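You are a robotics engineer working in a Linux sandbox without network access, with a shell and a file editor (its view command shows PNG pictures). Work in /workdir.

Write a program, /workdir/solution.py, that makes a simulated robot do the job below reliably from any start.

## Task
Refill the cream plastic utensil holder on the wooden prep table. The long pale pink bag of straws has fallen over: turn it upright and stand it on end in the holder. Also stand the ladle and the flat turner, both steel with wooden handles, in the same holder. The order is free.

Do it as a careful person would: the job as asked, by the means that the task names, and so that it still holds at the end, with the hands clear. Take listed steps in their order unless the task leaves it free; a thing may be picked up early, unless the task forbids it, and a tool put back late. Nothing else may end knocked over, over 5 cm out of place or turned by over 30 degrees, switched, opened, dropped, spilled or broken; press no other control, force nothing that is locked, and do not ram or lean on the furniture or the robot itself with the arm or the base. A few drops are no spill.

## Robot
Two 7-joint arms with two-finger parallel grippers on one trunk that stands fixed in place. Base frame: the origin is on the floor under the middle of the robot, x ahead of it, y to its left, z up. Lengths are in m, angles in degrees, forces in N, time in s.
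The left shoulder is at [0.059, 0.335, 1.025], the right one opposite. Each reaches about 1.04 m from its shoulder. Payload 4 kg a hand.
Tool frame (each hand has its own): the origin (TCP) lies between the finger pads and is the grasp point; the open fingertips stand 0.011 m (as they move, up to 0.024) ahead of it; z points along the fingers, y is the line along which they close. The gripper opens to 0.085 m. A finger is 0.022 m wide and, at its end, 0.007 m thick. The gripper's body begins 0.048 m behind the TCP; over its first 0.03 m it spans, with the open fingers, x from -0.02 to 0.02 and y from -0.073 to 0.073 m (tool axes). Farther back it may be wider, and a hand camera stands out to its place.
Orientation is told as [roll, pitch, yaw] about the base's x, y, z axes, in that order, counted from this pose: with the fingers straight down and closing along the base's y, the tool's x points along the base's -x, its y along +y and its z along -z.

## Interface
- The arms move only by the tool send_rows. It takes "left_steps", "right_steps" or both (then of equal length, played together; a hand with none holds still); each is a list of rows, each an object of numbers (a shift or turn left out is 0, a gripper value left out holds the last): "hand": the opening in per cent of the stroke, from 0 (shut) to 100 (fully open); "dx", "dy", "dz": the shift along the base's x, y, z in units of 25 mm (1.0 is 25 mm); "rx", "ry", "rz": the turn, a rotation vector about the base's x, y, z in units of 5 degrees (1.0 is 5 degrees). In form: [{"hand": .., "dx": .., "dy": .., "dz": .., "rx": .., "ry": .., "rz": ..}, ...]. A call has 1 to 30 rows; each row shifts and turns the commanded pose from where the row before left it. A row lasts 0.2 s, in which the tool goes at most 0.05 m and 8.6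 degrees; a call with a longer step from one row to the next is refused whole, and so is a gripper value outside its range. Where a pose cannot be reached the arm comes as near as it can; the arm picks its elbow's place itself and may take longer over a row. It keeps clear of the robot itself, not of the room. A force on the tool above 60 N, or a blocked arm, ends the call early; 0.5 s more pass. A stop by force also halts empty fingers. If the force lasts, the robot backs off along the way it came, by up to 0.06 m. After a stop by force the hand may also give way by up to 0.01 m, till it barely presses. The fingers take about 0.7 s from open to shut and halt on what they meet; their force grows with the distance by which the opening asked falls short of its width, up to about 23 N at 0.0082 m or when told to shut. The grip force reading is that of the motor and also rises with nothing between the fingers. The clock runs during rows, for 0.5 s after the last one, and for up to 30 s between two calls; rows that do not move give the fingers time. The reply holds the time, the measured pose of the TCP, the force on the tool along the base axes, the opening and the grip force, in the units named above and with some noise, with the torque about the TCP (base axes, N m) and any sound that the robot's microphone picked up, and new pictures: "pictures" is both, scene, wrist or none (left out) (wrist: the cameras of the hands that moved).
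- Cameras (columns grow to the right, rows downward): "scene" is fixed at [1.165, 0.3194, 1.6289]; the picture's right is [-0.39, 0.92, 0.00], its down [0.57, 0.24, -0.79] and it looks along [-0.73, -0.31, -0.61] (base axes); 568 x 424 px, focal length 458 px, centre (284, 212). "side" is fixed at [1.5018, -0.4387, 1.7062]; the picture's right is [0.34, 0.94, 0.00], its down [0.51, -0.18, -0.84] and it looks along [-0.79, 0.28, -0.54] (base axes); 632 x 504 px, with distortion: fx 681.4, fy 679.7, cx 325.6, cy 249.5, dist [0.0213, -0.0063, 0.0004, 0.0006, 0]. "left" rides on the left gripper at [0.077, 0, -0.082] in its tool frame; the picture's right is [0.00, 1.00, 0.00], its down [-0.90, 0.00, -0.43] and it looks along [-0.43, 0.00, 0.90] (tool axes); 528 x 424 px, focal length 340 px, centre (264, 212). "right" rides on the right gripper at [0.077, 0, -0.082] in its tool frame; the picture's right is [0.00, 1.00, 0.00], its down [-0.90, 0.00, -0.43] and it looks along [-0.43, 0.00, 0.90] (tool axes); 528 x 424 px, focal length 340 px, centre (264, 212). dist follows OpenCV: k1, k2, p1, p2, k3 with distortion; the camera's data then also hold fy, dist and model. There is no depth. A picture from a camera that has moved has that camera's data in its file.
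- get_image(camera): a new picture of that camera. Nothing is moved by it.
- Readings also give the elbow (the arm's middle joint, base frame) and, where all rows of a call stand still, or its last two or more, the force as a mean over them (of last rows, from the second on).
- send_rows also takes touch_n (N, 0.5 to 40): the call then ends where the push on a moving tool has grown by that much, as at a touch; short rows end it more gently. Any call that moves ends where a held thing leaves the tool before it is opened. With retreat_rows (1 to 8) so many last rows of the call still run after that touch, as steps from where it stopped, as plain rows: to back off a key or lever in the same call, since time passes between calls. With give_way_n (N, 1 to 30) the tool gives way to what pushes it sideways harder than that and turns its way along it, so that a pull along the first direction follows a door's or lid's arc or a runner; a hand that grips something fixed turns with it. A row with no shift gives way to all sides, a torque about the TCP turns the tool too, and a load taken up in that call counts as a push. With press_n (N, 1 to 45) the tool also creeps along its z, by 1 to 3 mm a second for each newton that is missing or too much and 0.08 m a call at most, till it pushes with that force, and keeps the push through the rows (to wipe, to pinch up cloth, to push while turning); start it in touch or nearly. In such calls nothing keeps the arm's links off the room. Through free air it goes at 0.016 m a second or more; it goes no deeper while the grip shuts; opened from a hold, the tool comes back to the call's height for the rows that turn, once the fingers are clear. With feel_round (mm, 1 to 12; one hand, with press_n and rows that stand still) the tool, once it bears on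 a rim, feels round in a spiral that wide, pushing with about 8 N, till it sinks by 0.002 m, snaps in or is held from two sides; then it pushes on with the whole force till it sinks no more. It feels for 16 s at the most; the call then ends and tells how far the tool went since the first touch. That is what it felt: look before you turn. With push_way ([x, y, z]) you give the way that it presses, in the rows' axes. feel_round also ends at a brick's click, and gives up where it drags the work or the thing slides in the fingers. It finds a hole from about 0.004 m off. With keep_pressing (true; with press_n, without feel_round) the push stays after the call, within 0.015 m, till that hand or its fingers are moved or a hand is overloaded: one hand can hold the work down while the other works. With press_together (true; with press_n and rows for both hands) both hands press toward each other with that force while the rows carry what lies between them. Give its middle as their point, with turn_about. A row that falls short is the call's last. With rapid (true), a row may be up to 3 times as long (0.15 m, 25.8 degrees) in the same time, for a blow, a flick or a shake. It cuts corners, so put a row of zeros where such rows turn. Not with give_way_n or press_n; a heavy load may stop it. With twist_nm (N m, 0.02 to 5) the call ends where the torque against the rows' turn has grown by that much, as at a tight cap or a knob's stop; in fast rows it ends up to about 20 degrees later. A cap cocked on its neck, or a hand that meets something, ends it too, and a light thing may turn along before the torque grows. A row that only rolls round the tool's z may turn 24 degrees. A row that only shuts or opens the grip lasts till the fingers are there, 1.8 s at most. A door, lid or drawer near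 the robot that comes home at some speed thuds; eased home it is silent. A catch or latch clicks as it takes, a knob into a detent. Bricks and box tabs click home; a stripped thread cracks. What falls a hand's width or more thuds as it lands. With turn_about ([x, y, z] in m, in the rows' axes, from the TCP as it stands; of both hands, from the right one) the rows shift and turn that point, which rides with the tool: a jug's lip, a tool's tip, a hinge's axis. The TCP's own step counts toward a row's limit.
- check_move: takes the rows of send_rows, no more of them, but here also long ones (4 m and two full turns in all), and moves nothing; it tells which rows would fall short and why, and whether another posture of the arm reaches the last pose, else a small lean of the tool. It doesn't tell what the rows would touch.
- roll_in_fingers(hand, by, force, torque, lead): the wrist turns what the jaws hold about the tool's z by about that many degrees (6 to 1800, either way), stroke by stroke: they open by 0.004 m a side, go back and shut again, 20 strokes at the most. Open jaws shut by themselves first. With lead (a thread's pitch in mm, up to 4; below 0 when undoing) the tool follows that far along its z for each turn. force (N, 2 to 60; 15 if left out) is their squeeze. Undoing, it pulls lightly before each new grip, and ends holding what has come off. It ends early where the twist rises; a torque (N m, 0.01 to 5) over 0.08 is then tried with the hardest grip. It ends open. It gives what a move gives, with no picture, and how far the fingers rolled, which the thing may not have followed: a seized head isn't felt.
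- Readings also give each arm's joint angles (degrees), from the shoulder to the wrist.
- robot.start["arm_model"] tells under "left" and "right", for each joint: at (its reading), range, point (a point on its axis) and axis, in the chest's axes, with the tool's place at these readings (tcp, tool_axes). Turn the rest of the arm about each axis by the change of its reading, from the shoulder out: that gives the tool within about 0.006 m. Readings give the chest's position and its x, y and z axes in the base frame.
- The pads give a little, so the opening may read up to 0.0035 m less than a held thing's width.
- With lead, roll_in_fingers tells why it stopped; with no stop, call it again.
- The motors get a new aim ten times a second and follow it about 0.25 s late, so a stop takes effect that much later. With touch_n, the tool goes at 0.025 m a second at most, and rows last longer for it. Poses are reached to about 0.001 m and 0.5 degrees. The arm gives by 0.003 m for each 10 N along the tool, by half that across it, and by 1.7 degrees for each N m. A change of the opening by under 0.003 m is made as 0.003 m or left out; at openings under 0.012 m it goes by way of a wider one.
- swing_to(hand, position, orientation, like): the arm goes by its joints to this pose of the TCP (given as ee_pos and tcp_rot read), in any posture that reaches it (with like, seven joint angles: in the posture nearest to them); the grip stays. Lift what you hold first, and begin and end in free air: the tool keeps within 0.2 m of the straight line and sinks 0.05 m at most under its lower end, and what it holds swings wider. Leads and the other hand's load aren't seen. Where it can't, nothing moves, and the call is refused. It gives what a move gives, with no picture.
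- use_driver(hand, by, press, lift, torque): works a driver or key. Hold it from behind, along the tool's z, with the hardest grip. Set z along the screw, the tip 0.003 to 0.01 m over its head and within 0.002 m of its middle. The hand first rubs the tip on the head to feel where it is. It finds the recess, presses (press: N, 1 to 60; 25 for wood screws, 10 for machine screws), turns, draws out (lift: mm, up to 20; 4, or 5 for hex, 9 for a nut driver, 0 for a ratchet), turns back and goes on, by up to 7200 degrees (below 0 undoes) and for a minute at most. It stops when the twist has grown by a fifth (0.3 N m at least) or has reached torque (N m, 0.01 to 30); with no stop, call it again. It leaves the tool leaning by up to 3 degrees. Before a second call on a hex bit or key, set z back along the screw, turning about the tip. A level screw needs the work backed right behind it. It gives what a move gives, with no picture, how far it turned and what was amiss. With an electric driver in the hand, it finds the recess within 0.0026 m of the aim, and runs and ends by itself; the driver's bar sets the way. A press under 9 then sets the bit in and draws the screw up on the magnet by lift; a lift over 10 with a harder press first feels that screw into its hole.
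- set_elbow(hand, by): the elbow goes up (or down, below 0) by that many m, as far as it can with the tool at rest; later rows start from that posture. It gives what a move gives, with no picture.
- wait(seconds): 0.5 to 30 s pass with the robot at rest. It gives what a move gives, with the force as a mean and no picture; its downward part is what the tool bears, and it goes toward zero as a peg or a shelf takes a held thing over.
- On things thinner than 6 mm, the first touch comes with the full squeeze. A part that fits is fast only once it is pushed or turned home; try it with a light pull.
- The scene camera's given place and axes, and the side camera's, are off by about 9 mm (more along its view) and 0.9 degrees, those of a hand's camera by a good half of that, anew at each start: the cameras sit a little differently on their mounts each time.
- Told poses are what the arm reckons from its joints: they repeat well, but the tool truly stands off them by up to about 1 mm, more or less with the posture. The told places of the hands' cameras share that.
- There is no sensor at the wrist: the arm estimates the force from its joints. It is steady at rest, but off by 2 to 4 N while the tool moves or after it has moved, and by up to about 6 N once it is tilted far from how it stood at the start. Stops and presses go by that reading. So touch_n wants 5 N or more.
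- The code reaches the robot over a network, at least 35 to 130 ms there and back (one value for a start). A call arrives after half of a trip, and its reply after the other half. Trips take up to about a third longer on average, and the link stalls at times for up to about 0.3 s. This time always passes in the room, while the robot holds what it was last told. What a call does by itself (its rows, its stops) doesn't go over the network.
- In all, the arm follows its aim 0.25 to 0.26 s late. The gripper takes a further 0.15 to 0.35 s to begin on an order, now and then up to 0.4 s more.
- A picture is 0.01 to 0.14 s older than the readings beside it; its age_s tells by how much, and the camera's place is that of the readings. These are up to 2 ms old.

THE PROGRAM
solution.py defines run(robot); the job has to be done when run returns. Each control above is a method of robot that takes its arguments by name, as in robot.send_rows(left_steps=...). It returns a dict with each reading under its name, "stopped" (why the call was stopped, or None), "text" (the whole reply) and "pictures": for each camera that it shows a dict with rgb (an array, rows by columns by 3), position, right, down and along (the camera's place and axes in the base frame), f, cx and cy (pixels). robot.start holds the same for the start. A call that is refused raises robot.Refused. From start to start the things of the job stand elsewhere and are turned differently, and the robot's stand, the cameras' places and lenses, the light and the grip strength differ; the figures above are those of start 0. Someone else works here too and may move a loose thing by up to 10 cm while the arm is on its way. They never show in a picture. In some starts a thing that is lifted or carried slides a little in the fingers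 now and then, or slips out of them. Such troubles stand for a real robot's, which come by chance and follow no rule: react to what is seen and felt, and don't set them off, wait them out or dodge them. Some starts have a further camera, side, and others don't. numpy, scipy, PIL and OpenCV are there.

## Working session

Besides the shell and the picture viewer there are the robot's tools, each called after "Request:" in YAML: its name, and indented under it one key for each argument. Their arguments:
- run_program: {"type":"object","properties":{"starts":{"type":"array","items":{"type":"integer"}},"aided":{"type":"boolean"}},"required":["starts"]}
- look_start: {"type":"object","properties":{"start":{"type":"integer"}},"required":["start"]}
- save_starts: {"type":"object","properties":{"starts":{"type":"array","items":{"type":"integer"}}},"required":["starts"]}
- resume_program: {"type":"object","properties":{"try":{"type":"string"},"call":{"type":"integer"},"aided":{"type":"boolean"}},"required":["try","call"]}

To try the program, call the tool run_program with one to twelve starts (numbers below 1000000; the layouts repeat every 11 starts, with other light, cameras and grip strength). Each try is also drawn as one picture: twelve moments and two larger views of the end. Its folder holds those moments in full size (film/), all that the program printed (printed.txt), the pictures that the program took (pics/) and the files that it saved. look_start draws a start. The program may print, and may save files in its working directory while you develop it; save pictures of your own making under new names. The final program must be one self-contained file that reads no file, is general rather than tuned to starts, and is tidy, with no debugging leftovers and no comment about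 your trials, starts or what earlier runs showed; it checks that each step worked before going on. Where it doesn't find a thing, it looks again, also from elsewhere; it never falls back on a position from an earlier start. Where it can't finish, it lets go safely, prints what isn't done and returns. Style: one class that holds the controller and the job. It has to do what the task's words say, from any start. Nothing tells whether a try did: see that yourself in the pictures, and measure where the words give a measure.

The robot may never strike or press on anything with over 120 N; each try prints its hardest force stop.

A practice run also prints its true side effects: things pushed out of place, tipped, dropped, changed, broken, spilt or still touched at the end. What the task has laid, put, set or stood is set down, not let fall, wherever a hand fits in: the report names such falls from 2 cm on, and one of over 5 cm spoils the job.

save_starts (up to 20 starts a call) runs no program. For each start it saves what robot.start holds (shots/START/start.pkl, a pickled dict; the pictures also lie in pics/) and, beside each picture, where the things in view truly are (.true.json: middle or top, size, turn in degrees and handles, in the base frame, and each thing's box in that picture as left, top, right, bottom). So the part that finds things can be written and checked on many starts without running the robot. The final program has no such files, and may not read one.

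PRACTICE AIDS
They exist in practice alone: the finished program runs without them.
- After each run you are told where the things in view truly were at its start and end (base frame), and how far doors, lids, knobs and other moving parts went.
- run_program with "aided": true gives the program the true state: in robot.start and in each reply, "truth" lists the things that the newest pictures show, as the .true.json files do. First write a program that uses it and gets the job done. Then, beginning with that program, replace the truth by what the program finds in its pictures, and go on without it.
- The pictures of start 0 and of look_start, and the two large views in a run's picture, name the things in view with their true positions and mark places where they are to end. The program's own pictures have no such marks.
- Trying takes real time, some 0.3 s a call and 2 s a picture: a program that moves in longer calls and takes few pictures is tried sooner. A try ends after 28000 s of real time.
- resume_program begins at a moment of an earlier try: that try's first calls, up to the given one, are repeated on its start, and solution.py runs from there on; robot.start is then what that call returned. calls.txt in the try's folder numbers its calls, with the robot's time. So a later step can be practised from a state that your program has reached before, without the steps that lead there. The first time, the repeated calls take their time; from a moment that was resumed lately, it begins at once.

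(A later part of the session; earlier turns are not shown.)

Request:
run_program:
  starts: [0,1,2,3,4,6,8,9,10,16,18]
  aided: true

```text
start 0: the program ran to its end; ended at 311 s after 221 calls; force stops 0; side effects: none; picture: runs/011_start0/film.png
truly, at the start (base frame, m): ladle middle [0.58, 0.342, 0.793], turned 90.0 degrees; turner middle [0.47, 0.34, 0.784], turned 90.0 degrees; straw bag middle [0.526, -0.31, 0.795], turned 169.0 degrees; utensil holder middle [0.471, 0.02, 0.885], turned 82.0 degrees
truly, at the end (base frame, m): ladle middle [0.49, -0.009, 0.922], turned 171.0 degrees; turner middle [0.513, 0.043, 0.934], turned 174.0 degrees; straw bag middle [0.465, 0.066, 0.868]; sour plum jar middle [0.48, -0.48, 0.88], turned 90.0 degrees; morning pill box friday lid middle [0.691, 0.37, 0.804], turned to -0.0 degrees (shut 0.0, open 110.0); morning pill box thursday lid middle [0.691, 0.4, 0.804], turned to -0.0 degrees (shut 0.0, open 110.0); morning pill box saturday lid middle [0.691, 0.34, 0.804], turned to -0.0 degrees (shut 0.0, open 110.0)
truly, parts that move: morning pill box friday lid turns from 0 (shut) to 110 (open) degrees: -0 at the start, -0 to -0 on the way, -0 at the end; morning pill box thursday lid turns from 0 (shut) to 110 (open) degrees: -0 at the start, -0 to -0 on the way, -0 at the end; morning pill box saturday lid turns from 0 (shut) to 110 (open) degrees: -0 at the start, -0 to -0 on the way, -0 at the end; morning pill box wednesday lid turns from 0 (shut) to 110 (open) degrees: -0 at the start, -0 to -0 on the way, -0 at the end; morning pill box sunday lid turns from 0 (shut) to 110 (open) degrees: -0 at the start, -0 to -0 on the way, -0 at the end; morning pill box tuesday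 lid turns from 0 (shut) to 110 (open) degrees: -0 at the start, -0 to -0 on the way, -0 at the end; morning pill box monday lid turns from 0 (shut) to 110 (open) degrees: -0 at the start, -0 to -0 on the way, -0 at the end
163 Trouble with the turner: the fingers did not close on the turner
310 All three stand in the holder.

start 1: the program ran to its end; ended at 305 s after 224 calls; force stops 0; side effects: none; picture: runs/011_start1/film.png
truly, at the start (base frame, m): ladle middle [0.622, 0.357, 0.793], turned 87.0 degrees; turner middle [0.52, 0.34, 0.784], turned 90.0 degrees; straw bag middle [0.576, -0.31, 0.795], turned 169.0 degrees; utensil holder middle [0.496, 0.081, 0.885], turned 95.0 degrees
truly, at the end (base frame, m): ladle middle [0.526, 0.059, 0.923], turned -174.0 degrees; turner middle [0.467, 0.051, 0.933], turned 8.0 degrees; straw bag middle [0.482, 0.124, 0.868]; sour plum jar middle [0.53, -0.48, 0.88], turned 90.0 degrees; utensil holder middle [0.498, 0.082, 0.885], turned 97.0 degrees
truly, parts that move: morning pill box sunday lid turns from 0 (shut) to 110 (open) degrees: -0 at the start, -0 to -0 on the way, -0 at the end; morning pill box saturday lid turns from 0 (shut) to 110 (open) degrees: -0 at the start, -0 to -0 on the way, -0 at the end; morning pill box friday lid turns from 0 (shut) to 110 (open) degrees: -0 at the start, -0 to -0 on the way, -0 at the end; morning pill box thursday lid turns from 0 (shut) to 110 (open) degrees: -0 at the start, -0 to -0 on the way, -0 at the end; morning pill box wednesday lid turns from 0 (shut) to 110 (open) degrees: -0 at the start, -0 to -0 on the way, -0 at the end; morning pill box tuesday lid turns from 0 (shut) to 110 (open) degrees: -0 at the start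, -0 to -0 on the way, -0 at the end; morning pill box monday lid turns from 0 (shut) to 110 (open) degrees: -0 at the start, -0 to -0 on the way, -0 at the end
201 Trouble with the turner: the fingers did not close on the turner
304 All three stand in the holder.

start 2: the program ran to its end; ended at 337 s after 239 calls; force stops 0; side effects: none; picture: runs/011_start2/film.png
truly, at the start (base frame, m): ladle middle [0.58, 0.342, 0.793], turned 90.0 degrees; turner middle [0.478, 0.271, 0.784], turned -93.0 degrees; straw bag middle [0.528, -0.314, 0.795], turned 179.0 degrees; utensil holder middle [0.611, -0.175, 0.885], turned 90.0 degrees
truly, at the end (base frame, m): ladle middle [0.642, -0.225, 0.924], turned 95.0 degrees; turner middle [0.643, -0.206, 0.933], turned 149.0 degrees; straw bag middle [0.617, -0.131, 0.861]; sour plum jar middle [0.48, -0.48, 0.88], turned 90.0 degrees; utensil holder middle [0.613, -0.175, 0.885], turned 90.0 degrees; morning pill box friday lid middle [0.691, 0.37, 0.804], turned to -0.0 degrees (shut 0.0, open 110.0); morning pill box thursday lid middle [0.691, 0.4, 0.804], turned to -0.0 degrees (shut 0.0, open 110.0); morning pill box saturday lid middle [0.691, 0.34, 0.804], turned to -0.0 degrees (shut 0.0, open 110.0)
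truly, parts that move: morning pill box friday lid turns from 0 (shut) to 110 (open) degrees: -0 at the start, -0 to -0 on the way, -0 at the end; morning pill box thursday lid turns from 0 (shut) to 110 (open) degrees: -0 at the start, -0 to -0 on the way, -0 at the end; morning pill box saturday lid turns from 0 (shut) to 110 (open) degrees: -0 at the start, -0 to -0 on the way, -0 at the end; morning pill box wednesday lid turns from 0 (shut) to 110 (open) degrees: -0 at the start, -0 to -0 on the way, -0 at the end; morning pill box sunday lid turns from 0 (shut) to 110 (open) degrees: -0 at the start, -0 to -0 on the way, -0 at the end; morning pill box tuesday lid turns from 0 (shut) to 110 (open) degrees: -0 at the start, -0 to -0 on the way, -0 at the end; morning pill box monday lid turns from 0 (shut) to 110 (open) degrees: -0 at the start, -0 to -0 on the way, -0 at the end
100 Trouble with the bag: the bag does not hang straight from the hand
337 All three stand in the holder.

start 3: the program ran to its end; ended at 215 s after 185 calls; force stops 0; side effects: none; picture: runs/011_start3/film.png
truly, at the start (base frame, m): ladle middle [0.509, 0.342, 0.793], turned 89.0 degrees; turner middle [0.407, 0.384, 0.784], turned 86.0 degrees; straw bag middle [0.476, -0.31, 0.795], turned 169.0 degrees; utensil holder middle [0.506, 0.071, 0.885], turned 21.0 degrees
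truly, at the end (base frame, m): ladle middle [0.495, 0.041, 0.922], turned 114.0 degrees; turner middle [0.474, 0.095, 0.933], turned -68.0 degrees; straw bag middle [0.543, 0.1, 0.869]; sour plum jar middle [0.43, -0.48, 0.88], turned 90.0 degrees; morning pill box friday lid middle [0.641, 0.37, 0.804], turned to -0.0 degrees (shut 0.0, open 110.0); morning pill box thursday lid middle [0.641, 0.4, 0.804], turned to -0.0 degrees (shut 0.0, open 110.0); morning pill box saturday lid middle [0.641, 0.34, 0.804], turned to -0.0 degrees (shut 0.0, open 110.0); morning pill box wednesday lid middle [0.641, 0.43, 0.804], turned to -0.0 degrees (shut 0.0, open 110.0); morning pill box sunday lid middle [0.641, 0.31, 0.804], turned to -0.0 degrees (shut 0.0, open 110.0); morning pill box tuesday lid middle [0.641, 0.46, 0.804], turned to -0.0 degrees (shut 0.0, open 110.0); garlic clove middle [0.651, -0.42, 0.795], turned 90.0 degrees; morning pill box monday lid middle [0.641, 0.49, 0.804], turned to -0.0 degrees (shut 0.0, open 110.0); morning pill box middle [0.645, 0.4, 0.791], turned -90.0 degrees; utensil holder middle [0.508, 0.071, 0.885], turned 22.0 degrees; garlic clove middle [0.669, -0.42, 0.795], turned 90.0 degrees; sauce dish middle [0.66, -0.42, 0.791], turned 90.0 degrees
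truly, parts that move: morning pill box friday lid turns from 0 (shut) to 110 (open) degrees: -0 at the start, -0 to -0 on the way, -0 at the end; morning pill box thursday lid turns from 0 (shut) to 110 (open) degrees: -0 at the start, -0 to -0 on the way, -0 at the end; morning pill box saturday lid turns from 0 (shut) to 110 (open) degrees: -0 at the start, -0 to -0 on the way, -0 at the end; morning pill box wednesday lid turns from 0 (shut) to 110 (open) degrees: -0 at the start, -0 to -0 on the way, -0 at the end; morning pill box sunday lid turns from 0 (shut) to 110 (open) degrees: -0 at the start, -0 to -0 on the way, -0 at the end; morning pill box tuesday lid turns from 0 (shut) to 110 (open) degrees: -0 at the start, -0 to -0 on the way, -0 at the end; morning pill box monday lid turns from 0 (shut) to 110 (open) degrees: -0 at the start, -0 to -0 on the way, -0 at the end
215 All three stand in the holder.

start 4: the program ran to its end; ended at 225 s after 182 calls; force stops 0; side effects: none; picture: runs/011_start4/film.png
truly, at the start (base frame, m): ladle middle [0.54, 0.215, 0.793], turned 93.0 degrees; turner middle [0.42, 0.111, 0.784], turned 92.0 degrees; straw bag middle [0.477, -0.36, 0.795], turned 169.0 degrees; utensil holder middle [0.516, -0.178, 0.885], turned -34.0 degrees; sour plum jar middle [0.43, -0.53, 0.88], turned 90.0 degrees; stone pestle middle [0.69, -0.215, 0.865], turned 90.0 degrees
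truly, at the end (base frame, m): ladle middle [0.484, -0.171, 0.919], turned 57.0 degrees; turner middle [0.538, -0.21, 0.925], turned 67.0 degrees; straw bag middle [0.542, -0.211, 0.842]; sour plum jar middle [0.43, -0.53, 0.88], turned 90.0 degrees; utensil holder middle [0.516, -0.178, 0.885], turned -34.0 degrees; morning pill box wednesday lid middle [0.641, 0.38, 0.804], turned to -0.0 degrees (shut 0.0, open 110.0); morning pill box thursday lid middle [0.641, 0.35, 0.804], turned to -0.0 degrees (shut 0.0, open 110.0); morning pill box tuesday lid middle [0.641, 0.41, 0.804], turned to -0.0 degrees (shut 0.0, open 110.0); morning pill box friday lid middle [0.641, 0.32, 0.804], turned to -0.0 degrees (shut 0.0, open 110.0); morning pill box monday lid middle [0.641, 0.44, 0.804], turned to -0.0 degrees (shut 0.0, open 110.0); morning pill box saturday lid middle [0.641, 0.29, 0.804], turned to -0.0 degrees (shut 0.0, open 110.0); morning pill box sunday lid middle [0.641, 0.26, 0.804], turned to -0.0 degrees (shut 0.0, open 110.0); morning pill box middle [0.645, 0.35, 0.791], turned -90.0 degrees; stone pestle middle [0.69, -0.215, 0.865], turned 90.0 degrees; garlic clove middle [0.651, -0.47, 0.795], turned 90.0 degrees
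truly, parts that move: morning pill box wednesday lid turns from 0 (shut) to 110 (open) degrees: -0 at the start, -0 to -0 on the way, -0 at the end; morning pill box tuesday lid turns from 0 (shut) to 110 (open) degrees: -0 at the start, -0 to -0 on the way, -0 at the end; morning pill box thursday lid turns from 0 (shut) to 110 (open) degrees: -0 at the start, -0 to -0 on the way, -0 at the end; morning pill box monday lid turns from 0 (shut) to 110 (open) degrees: -0 at the start, -0 to -0 on the way, -0 at the end; morning pill box friday lid turns from 0 (shut) to 110 (open) degrees: -0 at the start, -0 to -0 on the way, -0 at the end; morning pill box saturday lid turns from 0 (shut) to 110 (open) degrees: -0 at the start, -0 to -0 on the way, -0 at the end; morning pill box sunday lid turns from 0 (shut) to 110 (open) degrees: -0 at the start, -0 to -0 on the way, -0 at the end
225 All three stand in the holder.

start 6: the program ran to its end; ended at 1177 s after 844 calls; force stops 0; side effects: none; picture: runs/011_start6/film.png
truly, at the start (base frame, m): ladle middle [0.63, 0.342, 0.793], turned 90.0 degrees; turner middle [0.495, 0.38, 0.784], turned -93.0 degrees; straw bag middle [0.577, -0.31, 0.795], turned 169.0 degrees; utensil holder middle [0.531, 0.051, 0.885], turned -67.0 degrees
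truly, at the end (base frame, m): ladle middle [0.55, 0.053, 0.904], turned 133.0 degrees; turner middle [0.562, 0.4, 0.784], turned -92.0 degrees; straw bag middle [0.551, 0.039, 0.84]; sour plum jar middle [0.53, -0.48, 0.88], turned 90.0 degrees
truly, parts that move: morning pill box sunday lid turns from 0 (shut) to 110 (open) degrees: -0 at the start, -0 to -0 on the way, -0 at the end; morning pill box saturday lid turns from 0 (shut) to 110 (open) degrees: -0 at the start, -0 to -0 on the way, -0 at the end; morning pill box friday lid turns from 0 (shut) to 110 (open) degrees: -0 at the start, -0 to -0 on the way, -0 at the end; morning pill box thursday lid turns from 0 (shut) to 110 (open) degrees: -0 at the start, -0 to -0 on the way, -0 at the end; morning pill box wednesday lid turns from 0 (shut) to 110 (open) degrees: -0 at the start, -0 to -0 on the way, -0 at the end; morning pill box tuesday lid turns from 0 (shut) to 110 (open) degrees: -0 at the start, -0 to -0 on the way, -0 at the end; morning pill box monday lid turns from 0 (shut) to 110 (open) degrees: -0 at the start, -0 to -0 on the way, -0 at the end
159 Trouble with the bag: stopped in row 12 (right hand): the held thing left the tool; the commanded pose is now the measured one
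272 Trouble with the turner: the fingers did not close on the turner
387 Trouble with the turner: something is in the way in the holder
553 Trouble with the turner: something is in the way in the holder
682 Trouble with the turner: something is in the way in the holder
761 Trouble with the turner: stopped in row 5 (left hand): the held thing left the tool; the commanded pose is now the measured one
823 Trouble with the turner: stopped in row 5 (left hand): the held thing left the tool; the commanded pose is now the measured one
906 Trouble with the turner: something is in the way in the holder
1059 Trouble with the turner: stopped in row 9 (left hand): the held thing left the tool; the commanded pose is now the measured one
1176 Not standing in the holder: ladle, turner

start 8: the program ran to its end; ended at 212 s after 172 calls; force stops 0; side effects: none; picture: runs/011_start8/film.png
truly, at the start (base frame, m): ladle middle [0.576, 0.329, 0.793], turned 99.0 degrees; turner middle [0.47, 0.34, 0.784], turned 90.0 degrees; straw bag middle [0.526, -0.31, 0.795], turned 169.0 degrees; utensil holder middle [0.506, -0.041, 0.885], turned -43.0 degrees
truly, at the end (base frame, m): ladle middle [0.482, -0.045, 0.921], turned 77.0 degrees; turner middle [0.504, 0.009, 0.94], turned -91.0 degrees; straw bag middle [0.539, -0.064, 0.86]; sour plum jar middle [0.48, -0.48, 0.88], turned 90.0 degrees; morning pill box friday lid middle [0.691, 0.37, 0.804], turned to -0.0 degrees (shut 0.0, open 110.0); morning pill box thursday lid middle [0.691, 0.4, 0.804], turned to -0.0 degrees (shut 0.0, open 110.0); morning pill box saturday lid middle [0.691, 0.34, 0.804], turned to -0.0 degrees (shut 0.0, open 110.0)
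truly, parts that move: morning pill box friday lid turns from 0 (shut) to 110 (open) degrees: -0 at the start, -0 to -0 on the way, -0 at the end; morning pill box thursday lid turns from 0 (shut) to 110 (open) degrees: -0 at the start, -0 to -0 on the way, -0 at the end; morning pill box saturday lid turns from 0 (shut) to 110 (open) degrees: -0 at the start, -0 to -0 on the way, -0 at the end; morning pill box sunday lid turns from 0 (shut) to 110 (open) degrees: -0 at the start, -0 to -0 on the way, -0 at the end; morning pill box wednesday lid turns from 0 (shut) to 110 (open) degrees: -0 at the start, -0 to -0 on the way, -0 at the end; morning pill box tuesday lid turns from 0 (shut) to 110 (open) degrees: -0 at the start, -0 to -0 on the way, -0 at the end
125 Trouble with the ladle: the ladle is not seen in the holder
211 All three stand in the holder.

start 9: the program ran to its end; ended at 189 s after 153 calls; force stops 0; side effects: none; picture: runs/011_start9/film.png
truly, at the start (base frame, m): ladle middle [0.63, 0.342, 0.793], turned 90.0 degrees; turner middle [0.488, 0.294, 0.784], turned -85.0 degrees; straw bag middle [0.576, -0.31, 0.795], turned 169.0 degrees; utensil holder middle [0.573, -0.03, 0.885], turned -13.0 degrees
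truly, at the end (base frame, m): ladle middle [0.518, -0.043, 0.921], turned 26.0 degrees; turner middle [0.541, -0.038, 0.924], turned 76.0 degrees; straw bag middle [0.614, -0.037, 0.863]; sour plum jar middle [0.53, -0.48, 0.88], turned 90.0 degrees
truly, parts that move: morning pill box sunday lid turns from 0 (shut) to 110 (open) degrees: -0 at the start, -0 to -0 on the way, -0 at the end; morning pill box saturday lid turns from 0 (shut) to 110 (open) degrees: -0 at the start, -0 to -0 on the way, -0 at the end; morning pill box friday lid turns from 0 (shut) to 110 (open) degrees: -0 at the start, -0 to -0 on the way, -0 at the end; morning pill box thursday lid turns from 0 (shut) to 110 (open) degrees: -0 at the start, -0 to -0 on the way, -0 at the end; morning pill box wednesday lid turns from 0 (shut) to 110 (open) degrees: -0 at the start, -0 to -0 on the way, -0 at the end; morning pill box tuesday lid turns from 0 (shut) to 110 (open) degrees: -0 at the start, -0 to -0 on the way, -0 at the end; morning pill box monday lid turns from 0 (shut) to 110 (open) degrees: -0 at the start, -0 to -0 on the way, -0 at the end
188 All three stand in the holder.

start 10: the program ran to its end; ended at 195 s after 150 calls; force stops 0; side effects: none; picture: runs/011_start10/film.png
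truly, at the start (base frame, m): ladle middle [0.638, 0.298, 0.793], turned -78.0 degrees; turner middle [0.52, 0.34, 0.784], turned 90.0 degrees; straw bag middle [0.577, -0.31, 0.795], turned 169.0 degrees; utensil holder middle [0.564, -0.031, 0.885], turned 107.0 degrees
truly, at the end (base frame, m): ladle middle [0.6, -0.073, 0.922], turned 168.0 degrees; turner middle [0.55, -0.087, 0.937], turned 67.0 degrees; straw bag middle [0.541, 0.004, 0.853]; sour plum jar middle [0.53, -0.48, 0.88], turned 90.0 degrees
truly, parts that move: morning pill box sunday lid turns from 0 (shut) to 110 (open) degrees: -0 at the start, -0 to -0 on the way, -0 at the end; morning pill box saturday lid turns from 0 (shut) to 110 (open) degrees: -0 at the start, -0 to -0 on the way, -0 at the end; morning pill box friday lid turns from 0 (shut) to 110 (open) degrees: -0 at the start, -0 to -0 on the way, -0 at the end; morning pill box thursday lid turns from 0 (shut) to 110 (open) degrees: -0 at the start, -0 to -0 on the way, -0 at the end; morning pill box wednesday lid turns from 0 (shut) to 110 (open) degrees: -0 at the start, -0 to -0 on the way, -0 at the end; morning pill box tuesday lid turns from 0 (shut) to 110 (open) degrees: -0 at the start, -0 to -0 on the way, -0 at the end; morning pill box monday lid turns from 0 (shut) to 110 (open) degrees: -0 at the start, -0 to -0 on the way, -0 at the end
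195 All three stand in the holder.

start 16: the program ran to its end; ended at 229 s after 153 calls; force stops 0; side effects: none; picture: runs/011_start16/film.png
truly, at the start (base frame, m): ladle middle [0.588, 0.501, 0.793], turned -91.0 degrees; turner middle [0.47, 0.34, 0.784], turned 90.0 degrees; straw bag middle [0.526, -0.31, 0.795], turned 169.0 degrees; utensil holder middle [0.545, -0.025, 0.885], turned -139.0 degrees
truly, at the end (base frame, m): ladle middle [0.579, -0.026, 0.922], turned 130.0 degrees; turner middle [0.546, -0.069, 0.933], turned 115.0 degrees; straw bag middle [0.526, -0.31, 0.795], turned 169.0 degrees; sour plum jar middle [0.48, -0.48, 0.88], turned 90.0 degrees; morning pill box friday lid middle [0.691, 0.37, 0.804], turned to -0.0 degrees (shut 0.0, open 110.0); morning pill box thursday lid middle [0.691, 0.4, 0.804], turned to -0.0 degrees (shut 0.0, open 110.0); morning pill box saturday lid middle [0.691, 0.34, 0.804], turned to -0.0 degrees (shut 0.0, open 110.0)
truly, parts that move: morning pill box friday lid turns from 0 (shut) to 110 (open) degrees: -0 at the start, -0 to -0 on the way, -0 at the end; morning pill box thursday lid turns from 0 (shut) to 110 (open) degrees: -0 at the start, -0 to -0 on the way, -0 at the end; morning pill box saturday lid turns from 0 (shut) to 110 (open) degrees: -0 at the start, -0 to -0 on the way, -0 at the end; morning pill box sunday lid turns from 0 (shut) to 110 (open) degrees: -0 at the start, -0 to -0 on the way, -0 at the end; morning pill box wednesday lid turns from 0 (shut) to 110 (open) degrees: -0 at the start, -0 to -0 on the way, -0 at the end; morning pill box tuesday lid turns from 0 (shut) to 110 (open) degrees: -0 at the start, -0 to -0 on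 the way, -0 at the end; morning pill box monday lid turns from 0 (shut) to 110 (open) degrees: -0 at the start, -0 to -0 on the way, -0 at the end; meat mincer crank turns from 0 (shut) to 360 (open) degrees: 0 at the start, 0 to 0 on the way, 0 at the end
229 Not standing in the holder: bag

start 18: the program ran to its end; ended at 192 s after 151 calls; force stops 0; side effects: none; picture: runs/011_start18/film.png
truly, at the start (base frame, m): ladle middle [0.58, 0.292, 0.793], turned 90.0 degrees; turner middle [0.476, 0.368, 0.784], turned 89.0 degrees; straw bag middle [0.526, -0.36, 0.795], turned 169.0 degrees; utensil holder middle [0.499, 0.007, 0.885], turned -7.0 degrees
truly, at the end (base frame, m): ladle middle [0.474, -0.012, 0.922], turned 83.0 degrees; turner middle [0.482, 0.044, 0.933], turned -97.0 degrees; straw bag middle [0.548, 0.003, 0.87]; sour plum jar middle [0.48, -0.53, 0.88], turned 90.0 degrees; morning pill box wednesday lid middle [0.691, 0.38, 0.804], turned to -0.0 degrees (shut 0.0, open 110.0); morning pill box tuesday lid middle [0.691, 0.41, 0.804], turned to -0.0 degrees (shut 0.0, open 110.0); morning pill box thursday lid middle [0.691, 0.35, 0.804], turned to -0.0 degrees (shut 0.0, open 110.0)
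truly, parts that move: morning pill box wednesday lid turns from 0 (shut) to 110 (open) degrees: -0 at the start, -0 to -0 on the way, -0 at the end; morning pill box tuesday lid turns from 0 (shut) to 110 (open) degrees: -0 at the start, -0 to -0 on the way, -0 at the end; morning pill box thursday lid turns from 0 (shut) to 110 (open) degrees: -0 at the start, -0 to -0 on the way, -0 at the end; morning pill box sunday lid turns from 0 (shut) to 110 (open) degrees: -0 at the start, -0 to -0 on the way, -0 at the end; morning pill box saturday lid turns from 0 (shut) to 110 (open) degrees: -0 at the start, -0 to -0 on the way, -0 at the end; morning pill box friday lid turns from 0 (shut) to 110 (open) degrees: -0 at the start, -0 to -0 on the way, -0 at the end; morning pill box monday lid turns from 0 (shut) to 110 (open) degrees: -0 at the start, -0 to -0 on the way, -0 at the end
192 All three stand in the holder.
```

```bash
cd /workdir; for s in 0 1 2 3 4 6 8 9 10 16 18; do echo "--- $s $(tail -1 runs/011_start$s/trace.txt)"; grep -E "hang|bag in holder| way right|grip right 0 |grip right 0.02 |Trouble" runs/011_start$s/trace.txt | head -12 | cut -c1-120; done
```

```text
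--- 0 311 real 1485.347
38 way right 0.399 (0.023, 15, 1) heading 82.161 [0.03  0.    0.018]
51   grip right 0 0.002 17.7
57 hang 3577 1238 [-0.018 -0.016 -0.152] -0.185
77 bag in holder 1911 [0.043 0.015 0.151]
122 stopped stopped in row 23 (left hand): the force on the tool changed by as much as was asked; the commanded pose now
Trouble with the turner: the fingers did not close on the turner
197 bag in holder 1951 [0.042 0.015 0.152]
287 stopped stopped in row 21 (left hand): the force on the tool changed by as much as was asked; the commanded pose now
--- 1 305 real 1461.133
42 way right 0.5 (0.023, 15, 1) heading 95.247 [0.03  0.    0.018]
54   grip right 0 0.002 25.0
60 hang 2214 778 [-0.037  0.014 -0.15 ] -0.175
81 bag in holder 2095 [0.043 0.013 0.151]
123 stopped stopped in row 15 (left hand): the force on the tool changed by as much as was asked; the commanded pose now
125 stopped stopped in row 8 (left hand): the force on the tool changed by as much as was asked; the commanded pose now 
126 stopped stopped in row 3 (left hand): the force on the tool changed by as much as was asked; the commanded pose now 
Trouble with the turner: the fingers did not close on the turner
233 bag in holder 2200 [0.042 0.013 0.153]
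282 stopped stopped in row 21 (left hand): the force on the tool changed by as much as was asked; the commanded pose now
--- 2 337 real 1781.697
41 way right 1.878 (0.1, -15, 1) heading 89.911 [ 0.467 -0.11   0.794]
52   grip right 0.02 0.019 2.7
79 way right 0.887 (0.023, 15, 1) heading 89.796 [0.03  0.    0.018]
94   grip right 0 0.002 2.3
100 hang 3808 1198 [-0.106  0.011 -0.158] -0.205
Trouble with the bag: the bag does not hang straight from the hand
154 way right 1.093 (0.023, 15, 1) heading 90.021 [0.03  0.    0.018]
173   grip right 0 0.002 22.4
185 hang 3898 1622 [-0.027 -0.009 -0.16 ] -0.205
205 bag in holder 2639 [ 0.041 -0.009  0.153]
265 stopped stopped in row 23 (left hand): the force on the tool changed by as much as was asked; the commanded pose now
318 stopped stopped in row 9 (left hand): the force on the tool changed by as much as was asked; the commanded pose now 
--- 3 215 real 1119.24
42 way right 0.373 (0.023, 15, 1) heading 21.326 [0.03  0.    0.018]
52   grip right 0 0.002 31.2
58 hang 1514 667 [ 0.003 -0.003 -0.154] -0.195
64 stopped stopped in row 5 (right hand): the force on the tool changed by as much as was asked; the commanded pose now 
78 bag in holder 1188 [0.044 0.001 0.15 ]
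158 stopped stopped in row 22 (left hand): the force on the tool changed by as much as was asked; the commanded pose now
204 stopped stopped in row 22 (left hand): the force on the tool changed by as much as was asked; the commanded pose now
--- 4 225 real 1244.356
48 way right 0.554 (0.1, 0, 1) heading 116.605 [ 0.457 -0.345  0.795]
58   grip right 0.02 0.021 1.8
83 way right 0.49 (0.023, 15, 1) heading -33.114 [-0.03   0.     0.018]
92   grip right 0 0.002 23.5
103 hang 4005 1630 [-0.002 -0.001 -0.157] -0.2
121 bag in holder 1458 [-0.052  0.017  0.149]
167 stopped stopped in row 21 (left hand): the force on the tool changed by as much as was asked; the commanded pose now
211 stopped stopped in row 19 (left hand): the force on the tool changed by as much as was asked; the commanded pose now
212 stopped stopped in row 5 (left hand): the force on the tool changed by as much as was asked; the commanded pose now 
--- 6 1177 real 5140.276
40 way right 0.331 (0.1, 0, 1) heading 91.708 [ 0.58  -0.255  0.795]
51   grip right 0.02 0.02 2.1
74 way right 0.345 (0.1, 0, 1) heading 91.708 [ 0.55  -0.255  0.795]
84   grip right 0.02 0.018 2.1
107 way right 0.382 (0.1, 0, 1) heading 113.19 [ 0.537 -0.256  0.795]
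118   grip right 0.02 0.018 1.8
140 way right 1.065 (0.023, 15, 1) heading 113.15 [0.03  0.    0.018]
154   grip right 0 0.002 6.7
Trouble with the bag: stopped in row 12 (right hand): the held thing left the tool; the commanded pose is now the measur
187 bag in holder 2564 [-0.018 -0.015  0.149]
233 stopped stopped in row 21 (left hand): the force on the tool changed by as much as was asked; the commanded pose now
235 stopped stopped in row 4 (left hand): the force on the tool changed by as much as was asked; the commanded pose now 
--- 8 212 real 1085.775
38 way right 1.173 (0.023, 0, 1) heading -42.635 [-0.03   0.     0.018]
49   grip right 0 0.002 33.8
57 hang 2587 842 [-0.035  0.005 -0.148] -0.18
75 bag in holder 2883 [-0.035 -0.009  0.153]
121 stopped stopped in row 21 (left hand): the force on the tool changed by as much as was asked; the commanded pose now
Trouble with the ladle: the ladle is not seen in the holder
154 bag in holder 2594 [-0.038 -0.006  0.152]
199 stopped stopped in row 20 (left hand): the force on the tool changed by as much as was asked; the commanded pose now
200 stopped stopped in row 3 (left hand): the force on the tool changed by as much as was asked; the commanded pose now 
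--- 9 189 real 984.163
37 way right 0.743 (0.023, 0, 1) heading -13.264 [-0.03   0.     0.018]
48   grip right 0 0.002 23.3
54 hang 3044 1021 [-0.029  0.007 -0.149] -0.18
73 bag in holder 2432 [-0.037 -0.004  0.152]
119 stopped stopped in row 22 (left hand): the force on the tool changed by as much as was asked; the commanded pose now
176 stopped stopped in row 20 (left hand): the force on the tool changed by as much as was asked; the commanded pose now
177 stopped stopped in row 3 (left hand): the force on the tool changed by as much as was asked; the commanded pose now 
--- 10 195 real 1041.297
37 way right 1.143 (0.023, 0, 1) heading 107.081 [0.03  0.    0.018]
48   grip right 0 0.002 16.8
54 hang 2223 476 [-0.047 -0.004 -0.144] -0.16
72 bag in holder 2246 [0.036 0.002 0.15 ]
122 stopped stopped in row 22 (left hand): the force on the tool changed by as much as was asked; the commanded pose now
176 stopped stopped in row 22 (left hand): the force on the tool changed by as much as was asked; the commanded pose now
177 stopped stopped in row 4 (left hand): the force on the tool changed by as much as was asked; the commanded pose now 
--- 16 229 real 1010.685
31 bag in holder 0 None
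68 bag in holder 0 None
107 bag in holder 0 None
164 stopped stopped in row 22 (left hand): the force on the tool changed by as much as was asked; the commanded pose now
216 stopped stopped in row 21 (left hand): the force on the tool changed by as much as was asked; the commanded pose now
--- 18 192 real 973.077
42 way right 0.424 (0.023, 15, 1) heading -7.157 [-0.03   0.     0.018]
54   grip right 0 0.002 22.2
62 hang 3399 1550 [-0.006 -0.005 -0.155] -0.195
81 bag in holder 1443 [-0.051 -0.     0.151]
130 stopped stopped in row 21 (left hand): the force on the tool changed by as much as was asked; the commanded pose now
181 stopped stopped in row 22 (left hand): the force on the tool changed by as much as was asked; the commanded pose now
```

```bash
cd /workdir; grep -v "  moved\|^[0-9]* holder" runs/011_start6/trace.txt | cut -c1-130 | head -110
```

```text
19 table 0.78
19 scene 0.843 [ 0.    -0.005  0.   ]
19 ladle 0.941 1.0 [0.631 0.343 0.784] 89.841
19 turner 0.848 1.0 [0.496 0.381 0.784] -93.359
19 bag 0.184 0.01 [ 0.575 -0.31   0.795] 79.567
19 == bag real 93.721
40 watch [0.309 0.11  1.31 ] [ 0.336 -0.092 -0.937] -0.997
40 way right 0.331 (0.1, 0, 1) heading 91.708 [ 0.58  -0.255  0.795]
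43 bag 0.188 0.007 [ 0.575 -0.31   0.795] 79.555
45 bag 0.192 0.006 [ 0.575 -0.311  0.795] 79.544
49   felt right [ 0.575 -0.315  0.808] [-0. -0. -0.] [-0.4, -0.8, -1.1]
51   grip right 0.02 0.02 2.1
60   felt right [ 0.574 -0.284  0.808] [ 0.    -0.    -0.001] [1.0, -1.8, -0.5]
61   grip right 0.085 0.085 0.1
63 == bag real 333.519
74 watch [0.309 0.11  1.309] [ 0.344 -0.09  -0.935] -0.997
74 way right 0.345 (0.1, 0, 1) heading 91.708 [ 0.55  -0.255  0.795]
77 bag 0.191 0.008 [ 0.573 -0.275  0.795] 79.131
78 bag 0.193 0.007 [ 0.573 -0.277  0.795] 79.066
82   felt right [ 0.572 -0.282  0.808] [ 0. -0. -0.] [1.2, 0.6, -1.0]
84   grip right 0.02 0.018 2.1
93   felt right [ 0.545 -0.284  0.808] [-0.001 -0.    -0.   ] [0.9, -0.6, 1.2]
94   grip right 0.085 0.085 0.0
96 == bag real 539.742
107 watch [0.31 0.11 1.31] [ 0.342 -0.089 -0.935] -0.821
107 way right 0.382 (0.1, 0, 1) heading 113.19 [ 0.537 -0.256  0.795]
110 bag 0.189 0.008 [ 0.546 -0.278  0.795] 78.162
112 bag 0.193 0.007 [ 0.546 -0.278  0.795] 78.121
116   felt right [ 0.544 -0.283  0.808] [ 0. -0. -0.] [1.3, 0.7, -1.3]
118   grip right 0.02 0.018 1.8
127   felt right [ 0.547 -0.284  0.808] [-0.    -0.001 -0.001] [-0.2, -0.5, -0.8]
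129   grip right 0.085 0.085 0.1
131 == bag real 755.936
140 watch [0.224 0.134 1.193] [ 0.681 -0.18  -0.71 ] -0.789
140 way right 1.065 (0.023, 15, 1) heading 113.15 [0.03  0.    0.018]
143 bag 0.197 0.009 [ 0.541 -0.275  0.795] 110.615
145 bag 0.207 0.008 [ 0.541 -0.275  0.795] 110.317
148   felt right [ 0.514 -0.202  0.81 ] [-0.     0.    -0.001] [0.3, -0.3, -0.9]
154   grip right 0 0.002 6.7
160 stopped stopped in row 12 (right hand): the held thing left the tool; the commanded pose is now the measured one
Trouble with the bag: stopped in row 12 (right hand): the held thing left the tool; the commanded pose is now the measured one
178 ladle 0.924 1.0 [0.631 0.343 0.784] 89.838
178 turner 0.883 1.0 [0.496 0.381 0.784] -93.344
187 bag in holder 2564 [-0.018 -0.015  0.149]
187 == ladle real 1051.439
203 watch [ 0.393 -0.189  1.261] [ 0.473  0.821 -0.321] -0.919
203 way left 1.584 (0.035, 20, 1) heading -6.58 [ 0.029 -0.011  0.001]
206 again ladle 0.919 0.002
208 again ladle 0.858 0.001
211   felt left [0.63  0.228 0.809] [ 0.     0.    -0.001] [0.8, 1.3, 1.2]
213   grip left 0 0.018 38.1
221 in hand ladle 0.796 [-0.     0.     0.006] 0.352
233 stopped stopped in row 21 (left hand): the force on the tool changed by as much as was asked; the commanded pose now l
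235 stopped stopped in row 4 (left hand): the force on the tool changed by as much as was asked; the commanded pose now li
235   felt left [0.545 0.083 1.036] [-0.001  0.002 -0.018] [1.7, -0.7, 2.5]
236   grip left 0.045 0.045 0.1
239 ladle in holder 0.88 [ 0.019 -0.038  0.005] [-0.341  0.328  0.881]
239 == turner real 1322.721
262 watch [ 0.395 -0.186  1.26 ] [ 0.472  0.821 -0.321] 0.919
262 way left 1.139 (0.035, 30, -1) heading -6.719 [0.029 0.018 0.004]
265 again turner 0.968 0.001
267 again turner 0.894 0.001
271   felt left [0.503 0.507 0.808] [-0.001 -0.001 -0.   ] [-0.1, 1.0, 0.4]
272   grip left 0 0.0 30.2
Trouble with the turner: the fingers did not close on the turner
273   grip left 0.045 0.045 0.1
294 turner 0.922 1.0 [0.567 0.398 0.784] -94.214
304 bag in holder 1075 [-0.012 -0.007  0.147]
304 ladle in holder 0.5 [ 0.021 -0.037  0.   ] [-0.315  0.296  0.902]
330 turner 0.924 1.0 [0.567 0.398 0.784] -94.198
341 bag in holder 1319 [-0.015 -0.008  0.148]
341 ladle in holder 0.56 [ 0.024 -0.007 -0.002] [-0.407 -0.137  0.903]
341 == turner real 1743.781
358 watch [ 0.393 -0.188  1.261] [ 0.472  0.822 -0.319] 0.916
358 way left 1.528 (0.035, 30, -1) heading -6.333 [0.029 0.018 0.004]
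360 again turner 0.982 0.001
362 again turner 0.883 0.001
366   felt left [0.576 0.522 0.808] [-0.  0.  0.] [-0.5, 1.4, 0.7]
368   grip left 0 0.018 37.6
376 in hand turner 0.805 [ 0.003  0.    -0.   ] 0.325
386 stopped stopped in row 9 (left hand): the force on the tool changed by as much as was asked; the commanded pose now li
387 stopped stopped in row 3 (left hand): the force on the tool changed by as much as was asked; the commanded pose now li
387   felt left [0.453 0.081 1.12 ] [ 0.     0.001 -0.078] [0.0, 1.4, 0.1]
Trouble with the turner: something is in the way in the holder
398 stopped stopped in row 7 (left hand): the held thing left the tool; the commanded pose is now the measured one
401 stopped stopped in row 15 (left hand): the force on the tool changed by as much as was asked; the commanded pose now l
401   felt left [0.575 0.522 0.815] [ 0.     0.    -0.007] [-0.3, 1.1, 1.1]
426 turner 0.923 1.0 [0.562 0.393 0.784] -92.364
435 bag in holder 1080 [-0.013 -0.007  0.147]
435 ladle in holder 0.519 [ 0.019 -0.008 -0.005] [-0.379 -0.131  0.916]
458 turner 0.927 1.0 [0.563 0.393 0.784] -92.379
470 bag in holder 1333 [-0.014 -0.007  0.149]
470 ladle in holder 0.519 [ 0.031 -0.003  0.001] [-0.427 -0.149  0.892]
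493 turner 0.915 1.0 [0.563 0.393 0.784] -92.365
506 bag in holder 1001 [-0.012 -0.006  0.145]
506 ladle in holder 0.519 [ 0.037 -0.008  0.002] [-0.443 -0.129  0.887]
506 == turner real 2499.861
523 watch [ 0.392 -0.187  1.26 ] [ 0.477  0.819 -0.319] 0.914
523 way left 1.344 (0.035, 30, -1) heading -6.311 [0.034 0.018 0.004]
525 again turner 0.961 0.001
527 again turner 0.883 0.001
531   felt left [0.568 0.518 0.808] [-0.    -0.     0.001] [-0.6, 1.1, 0.1]
532   grip left 0 0.018 37.7
540 in hand turner 0.727 [-0.024 -0.    -0.005] -5.169
540 watch [ 0.392 -0.187  1.26 ] [ 0.478  0.818 -0.319] 0.912
540 way left 0.398 None heading -6.119 [0.034 0.018 0.004]
542 in hand turner 0.803 [ 0.    -0.     0.012] -0.035
552 stopped stopped in row 8 (left hand): the force on the tool changed by as much as was asked; the commanded pose now li
554 stopped stopped in row 3 (left hand): the force on the tool changed by as much as was asked; the commanded pose now li
554   felt left [0.453 0.085 1.118] [-0.     0.001 -0.08 ] [-0.2, -0.3, 0.9]
```

View /workdir/runs/011_start6/film.png

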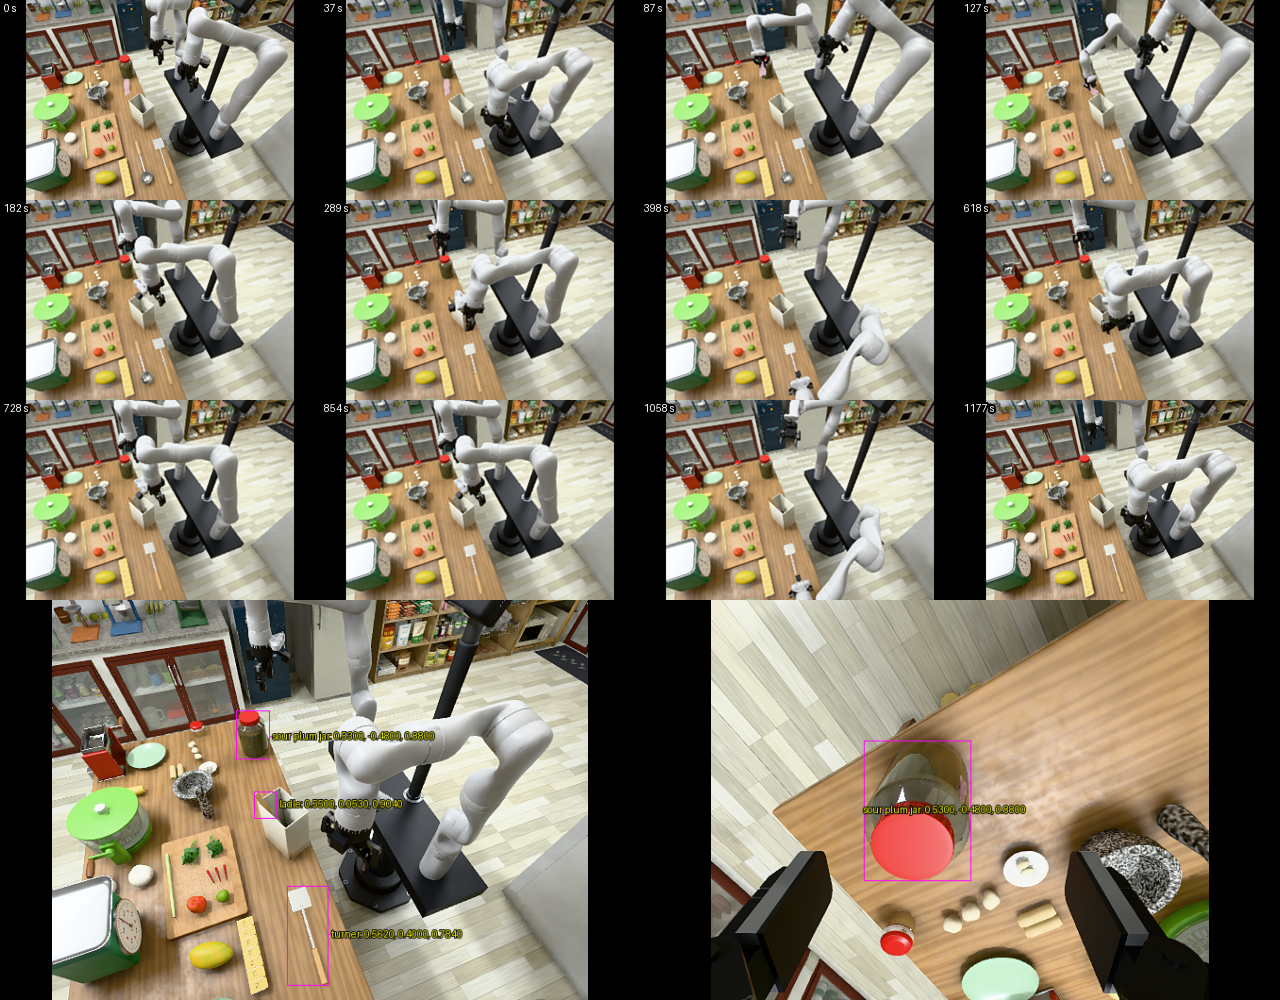

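```bash
cd /workdir/dev; python3 show.py 011_start6 | cut -c1-170 | awk 'NF>4' | head -60; grep -n "" ../runs/011_start6/trace.txt | sed -n '/^[0-9]*:148 /,/^[0-9]*:178 /p' | cut -c1-150
```

```text
0 8 left tour ladle [0.63 0.342 0.793] y90.0 t0 [0.78 0.806] turner [0.495 0.38 0.784] y-93.0 t1 [0.778 0.79] straw  [0.577 -0.31 0.795] y169.0 t92 [0.773 0.818]
2 10 left tour utensi [0.531 0.051 0.885] y-67.0 t0 [0.78 0.99]
15 51 right pick straw  [0.574 -0.312 0.796] yNone tNone None
16 54 right pick straw  [0.573 -0.312 1.04] yNone tNone None
17 77 right look_agai straw  [0.573 -0.281 0.795] yNone tNone None
21 84 right pick straw  [0.573 -0.28 0.796] yNone tNone None
22 87 right pick straw  [0.573 -0.28 1.04] yNone tNone None
23 110 right look_agai straw  [0.545 -0.283 0.795] yNone tNone None
27 118 right pick straw  [0.545 -0.282 0.796] yNone tNone None
28 120 right pick straw  [0.544 -0.282 1.039] yNone tNone None
29 143 right look_agai straw  [0.545 -0.283 0.795] yNone tNone None
33 154 right pick straw  [0.545 -0.282 0.795] yNone tNone None
34 157 right pick straw  [0.523 -0.221 0.957] yNone tNone None
35 166 left tour straw  [0.554 0.036 0.846] yNone tNone None
52 216 left pick ladle [0.63 0.342 1.041] y90.0 t0 [1.028 1.055]
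53 221 right aim ladle [0.54 0.081 1.168] y173.0 t81 [1.026 1.311]
55 239 left put_in ladle [0.551 0.052 0.905] y134.0 t61 [0.772 1.038] straw  [0.551 0.039 0.84] yNone tNone None utensi [0.531 0.053 0.885] y-67.0 t0 [0.78 0.99]
61 283 left tour turner [0.566 0.397 0.784] y-94.0 t1 [0.778 0.79]
89 368 left pick turner [0.566 0.397 0.784] y-95.0 t1 [0.778 0.79]
90 370 left pick turner [0.566 0.397 1.034] y-95.0 t1 [1.028 1.041]
91 376 right aim turner [0.486 0.073 1.173] y-10.0 t95 [1.023 1.323]
93 414 left tour ladle [0.55 0.052 0.904] y133.0 t60 [0.772 1.036] turner [0.561 0.392 0.784] y-92.0 t1 [0.778 0.79]
133 532 left pick turner [0.562 0.392 0.784] y-93.0 t1 [0.778 0.79]
134 535 left pick turner [0.561 0.393 1.034] y-93.0 t1 [1.027 1.041]
135 540 right aim turner [0.494 0.078 1.18] y-6.0 t101 [1.032 1.328]
137 542 right aim turner [0.487 0.083 1.184] y-4.0 t96 [1.035 1.334]
138 542 left aim turner [0.486 0.083 1.185] y-4.0 t96 [1.035 1.335]
139 582 left tour ladle [0.55 0.053 0.904] y133.0 t61 [0.772 1.037] turner [0.562 0.389 0.784] y-92.0 t1 [0.778 0.79]
167 663 left pick turner [0.562 0.389 0.784] y-93.0 t1 [0.778 0.79]
168 666 left pick turner [0.562 0.389 1.035] y-93.0 t0 [1.029 1.04]
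169 671 right aim turner [0.495 0.078 1.179] y-5.0 t101 [1.031 1.327]
170 671 left aim turner [0.495 0.079 1.179] y-4.0 t101 [1.031 1.327]
171 713 left tour ladle [0.55 0.053 0.904] y133.0 t61 [0.771 1.036] turner [0.563 0.389 0.784] y-93.0 t1 [0.778 0.79]
173 715 left tour utensi [0.531 0.054 0.885] y-67.0 t0 [0.78 0.99]
187 760 left pick turner [0.563 0.388 0.784] y-93.0 t1 [0.778 0.79]
188 771 left tour turner [0.566 0.4 0.784] y-93.0 t1 [0.778 0.79]
205 838 left tour turner [0.566 0.407 0.784] y-94.0 t1 [0.778 0.79]
222 889 left pick turner [0.564 0.407 1.032] y-95.0 t1 [1.025 1.04]
223 895 right aim turner [0.495 0.078 1.179] y-6.0 t101 [1.031 1.327]
224 895 left aim turner [0.495 0.078 1.179] y-6.0 t101 [1.031 1.328]
225 935 left tour turner [0.567 0.397 0.784] y-94.0 t1 [0.778 0.79]
266 1072 left tour turner [0.562 0.4 0.784] y-92.0 t1 [0.778 0.79]
71:148   felt right [ 0.514 -0.202  0.81 ] [-0.     0.    -0.001] [0.3, -0.3, -0.9]
72:154   grip right 0 0.002 6.7
73:157   moved right [ 0.515 -0.202  1.06 ] [39. 23. 22. 78.  7. 81. 90.] 0.002
74:160 stopped stopped in row 12 (right hand): the held thing left the tool; the commanded pose is now the measured one
75:160   moved right [0.514 0.093 1.213] [ 27.  47.   4.  12. -42. 112.  70.] 0.0
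76:Trouble with the bag: stopped in row 12 (right hand): the held thing left the tool; the commanded pose is now the measured one
77:178 holder 0.87 [0.532 0.051 0.78 ] 113.42
```

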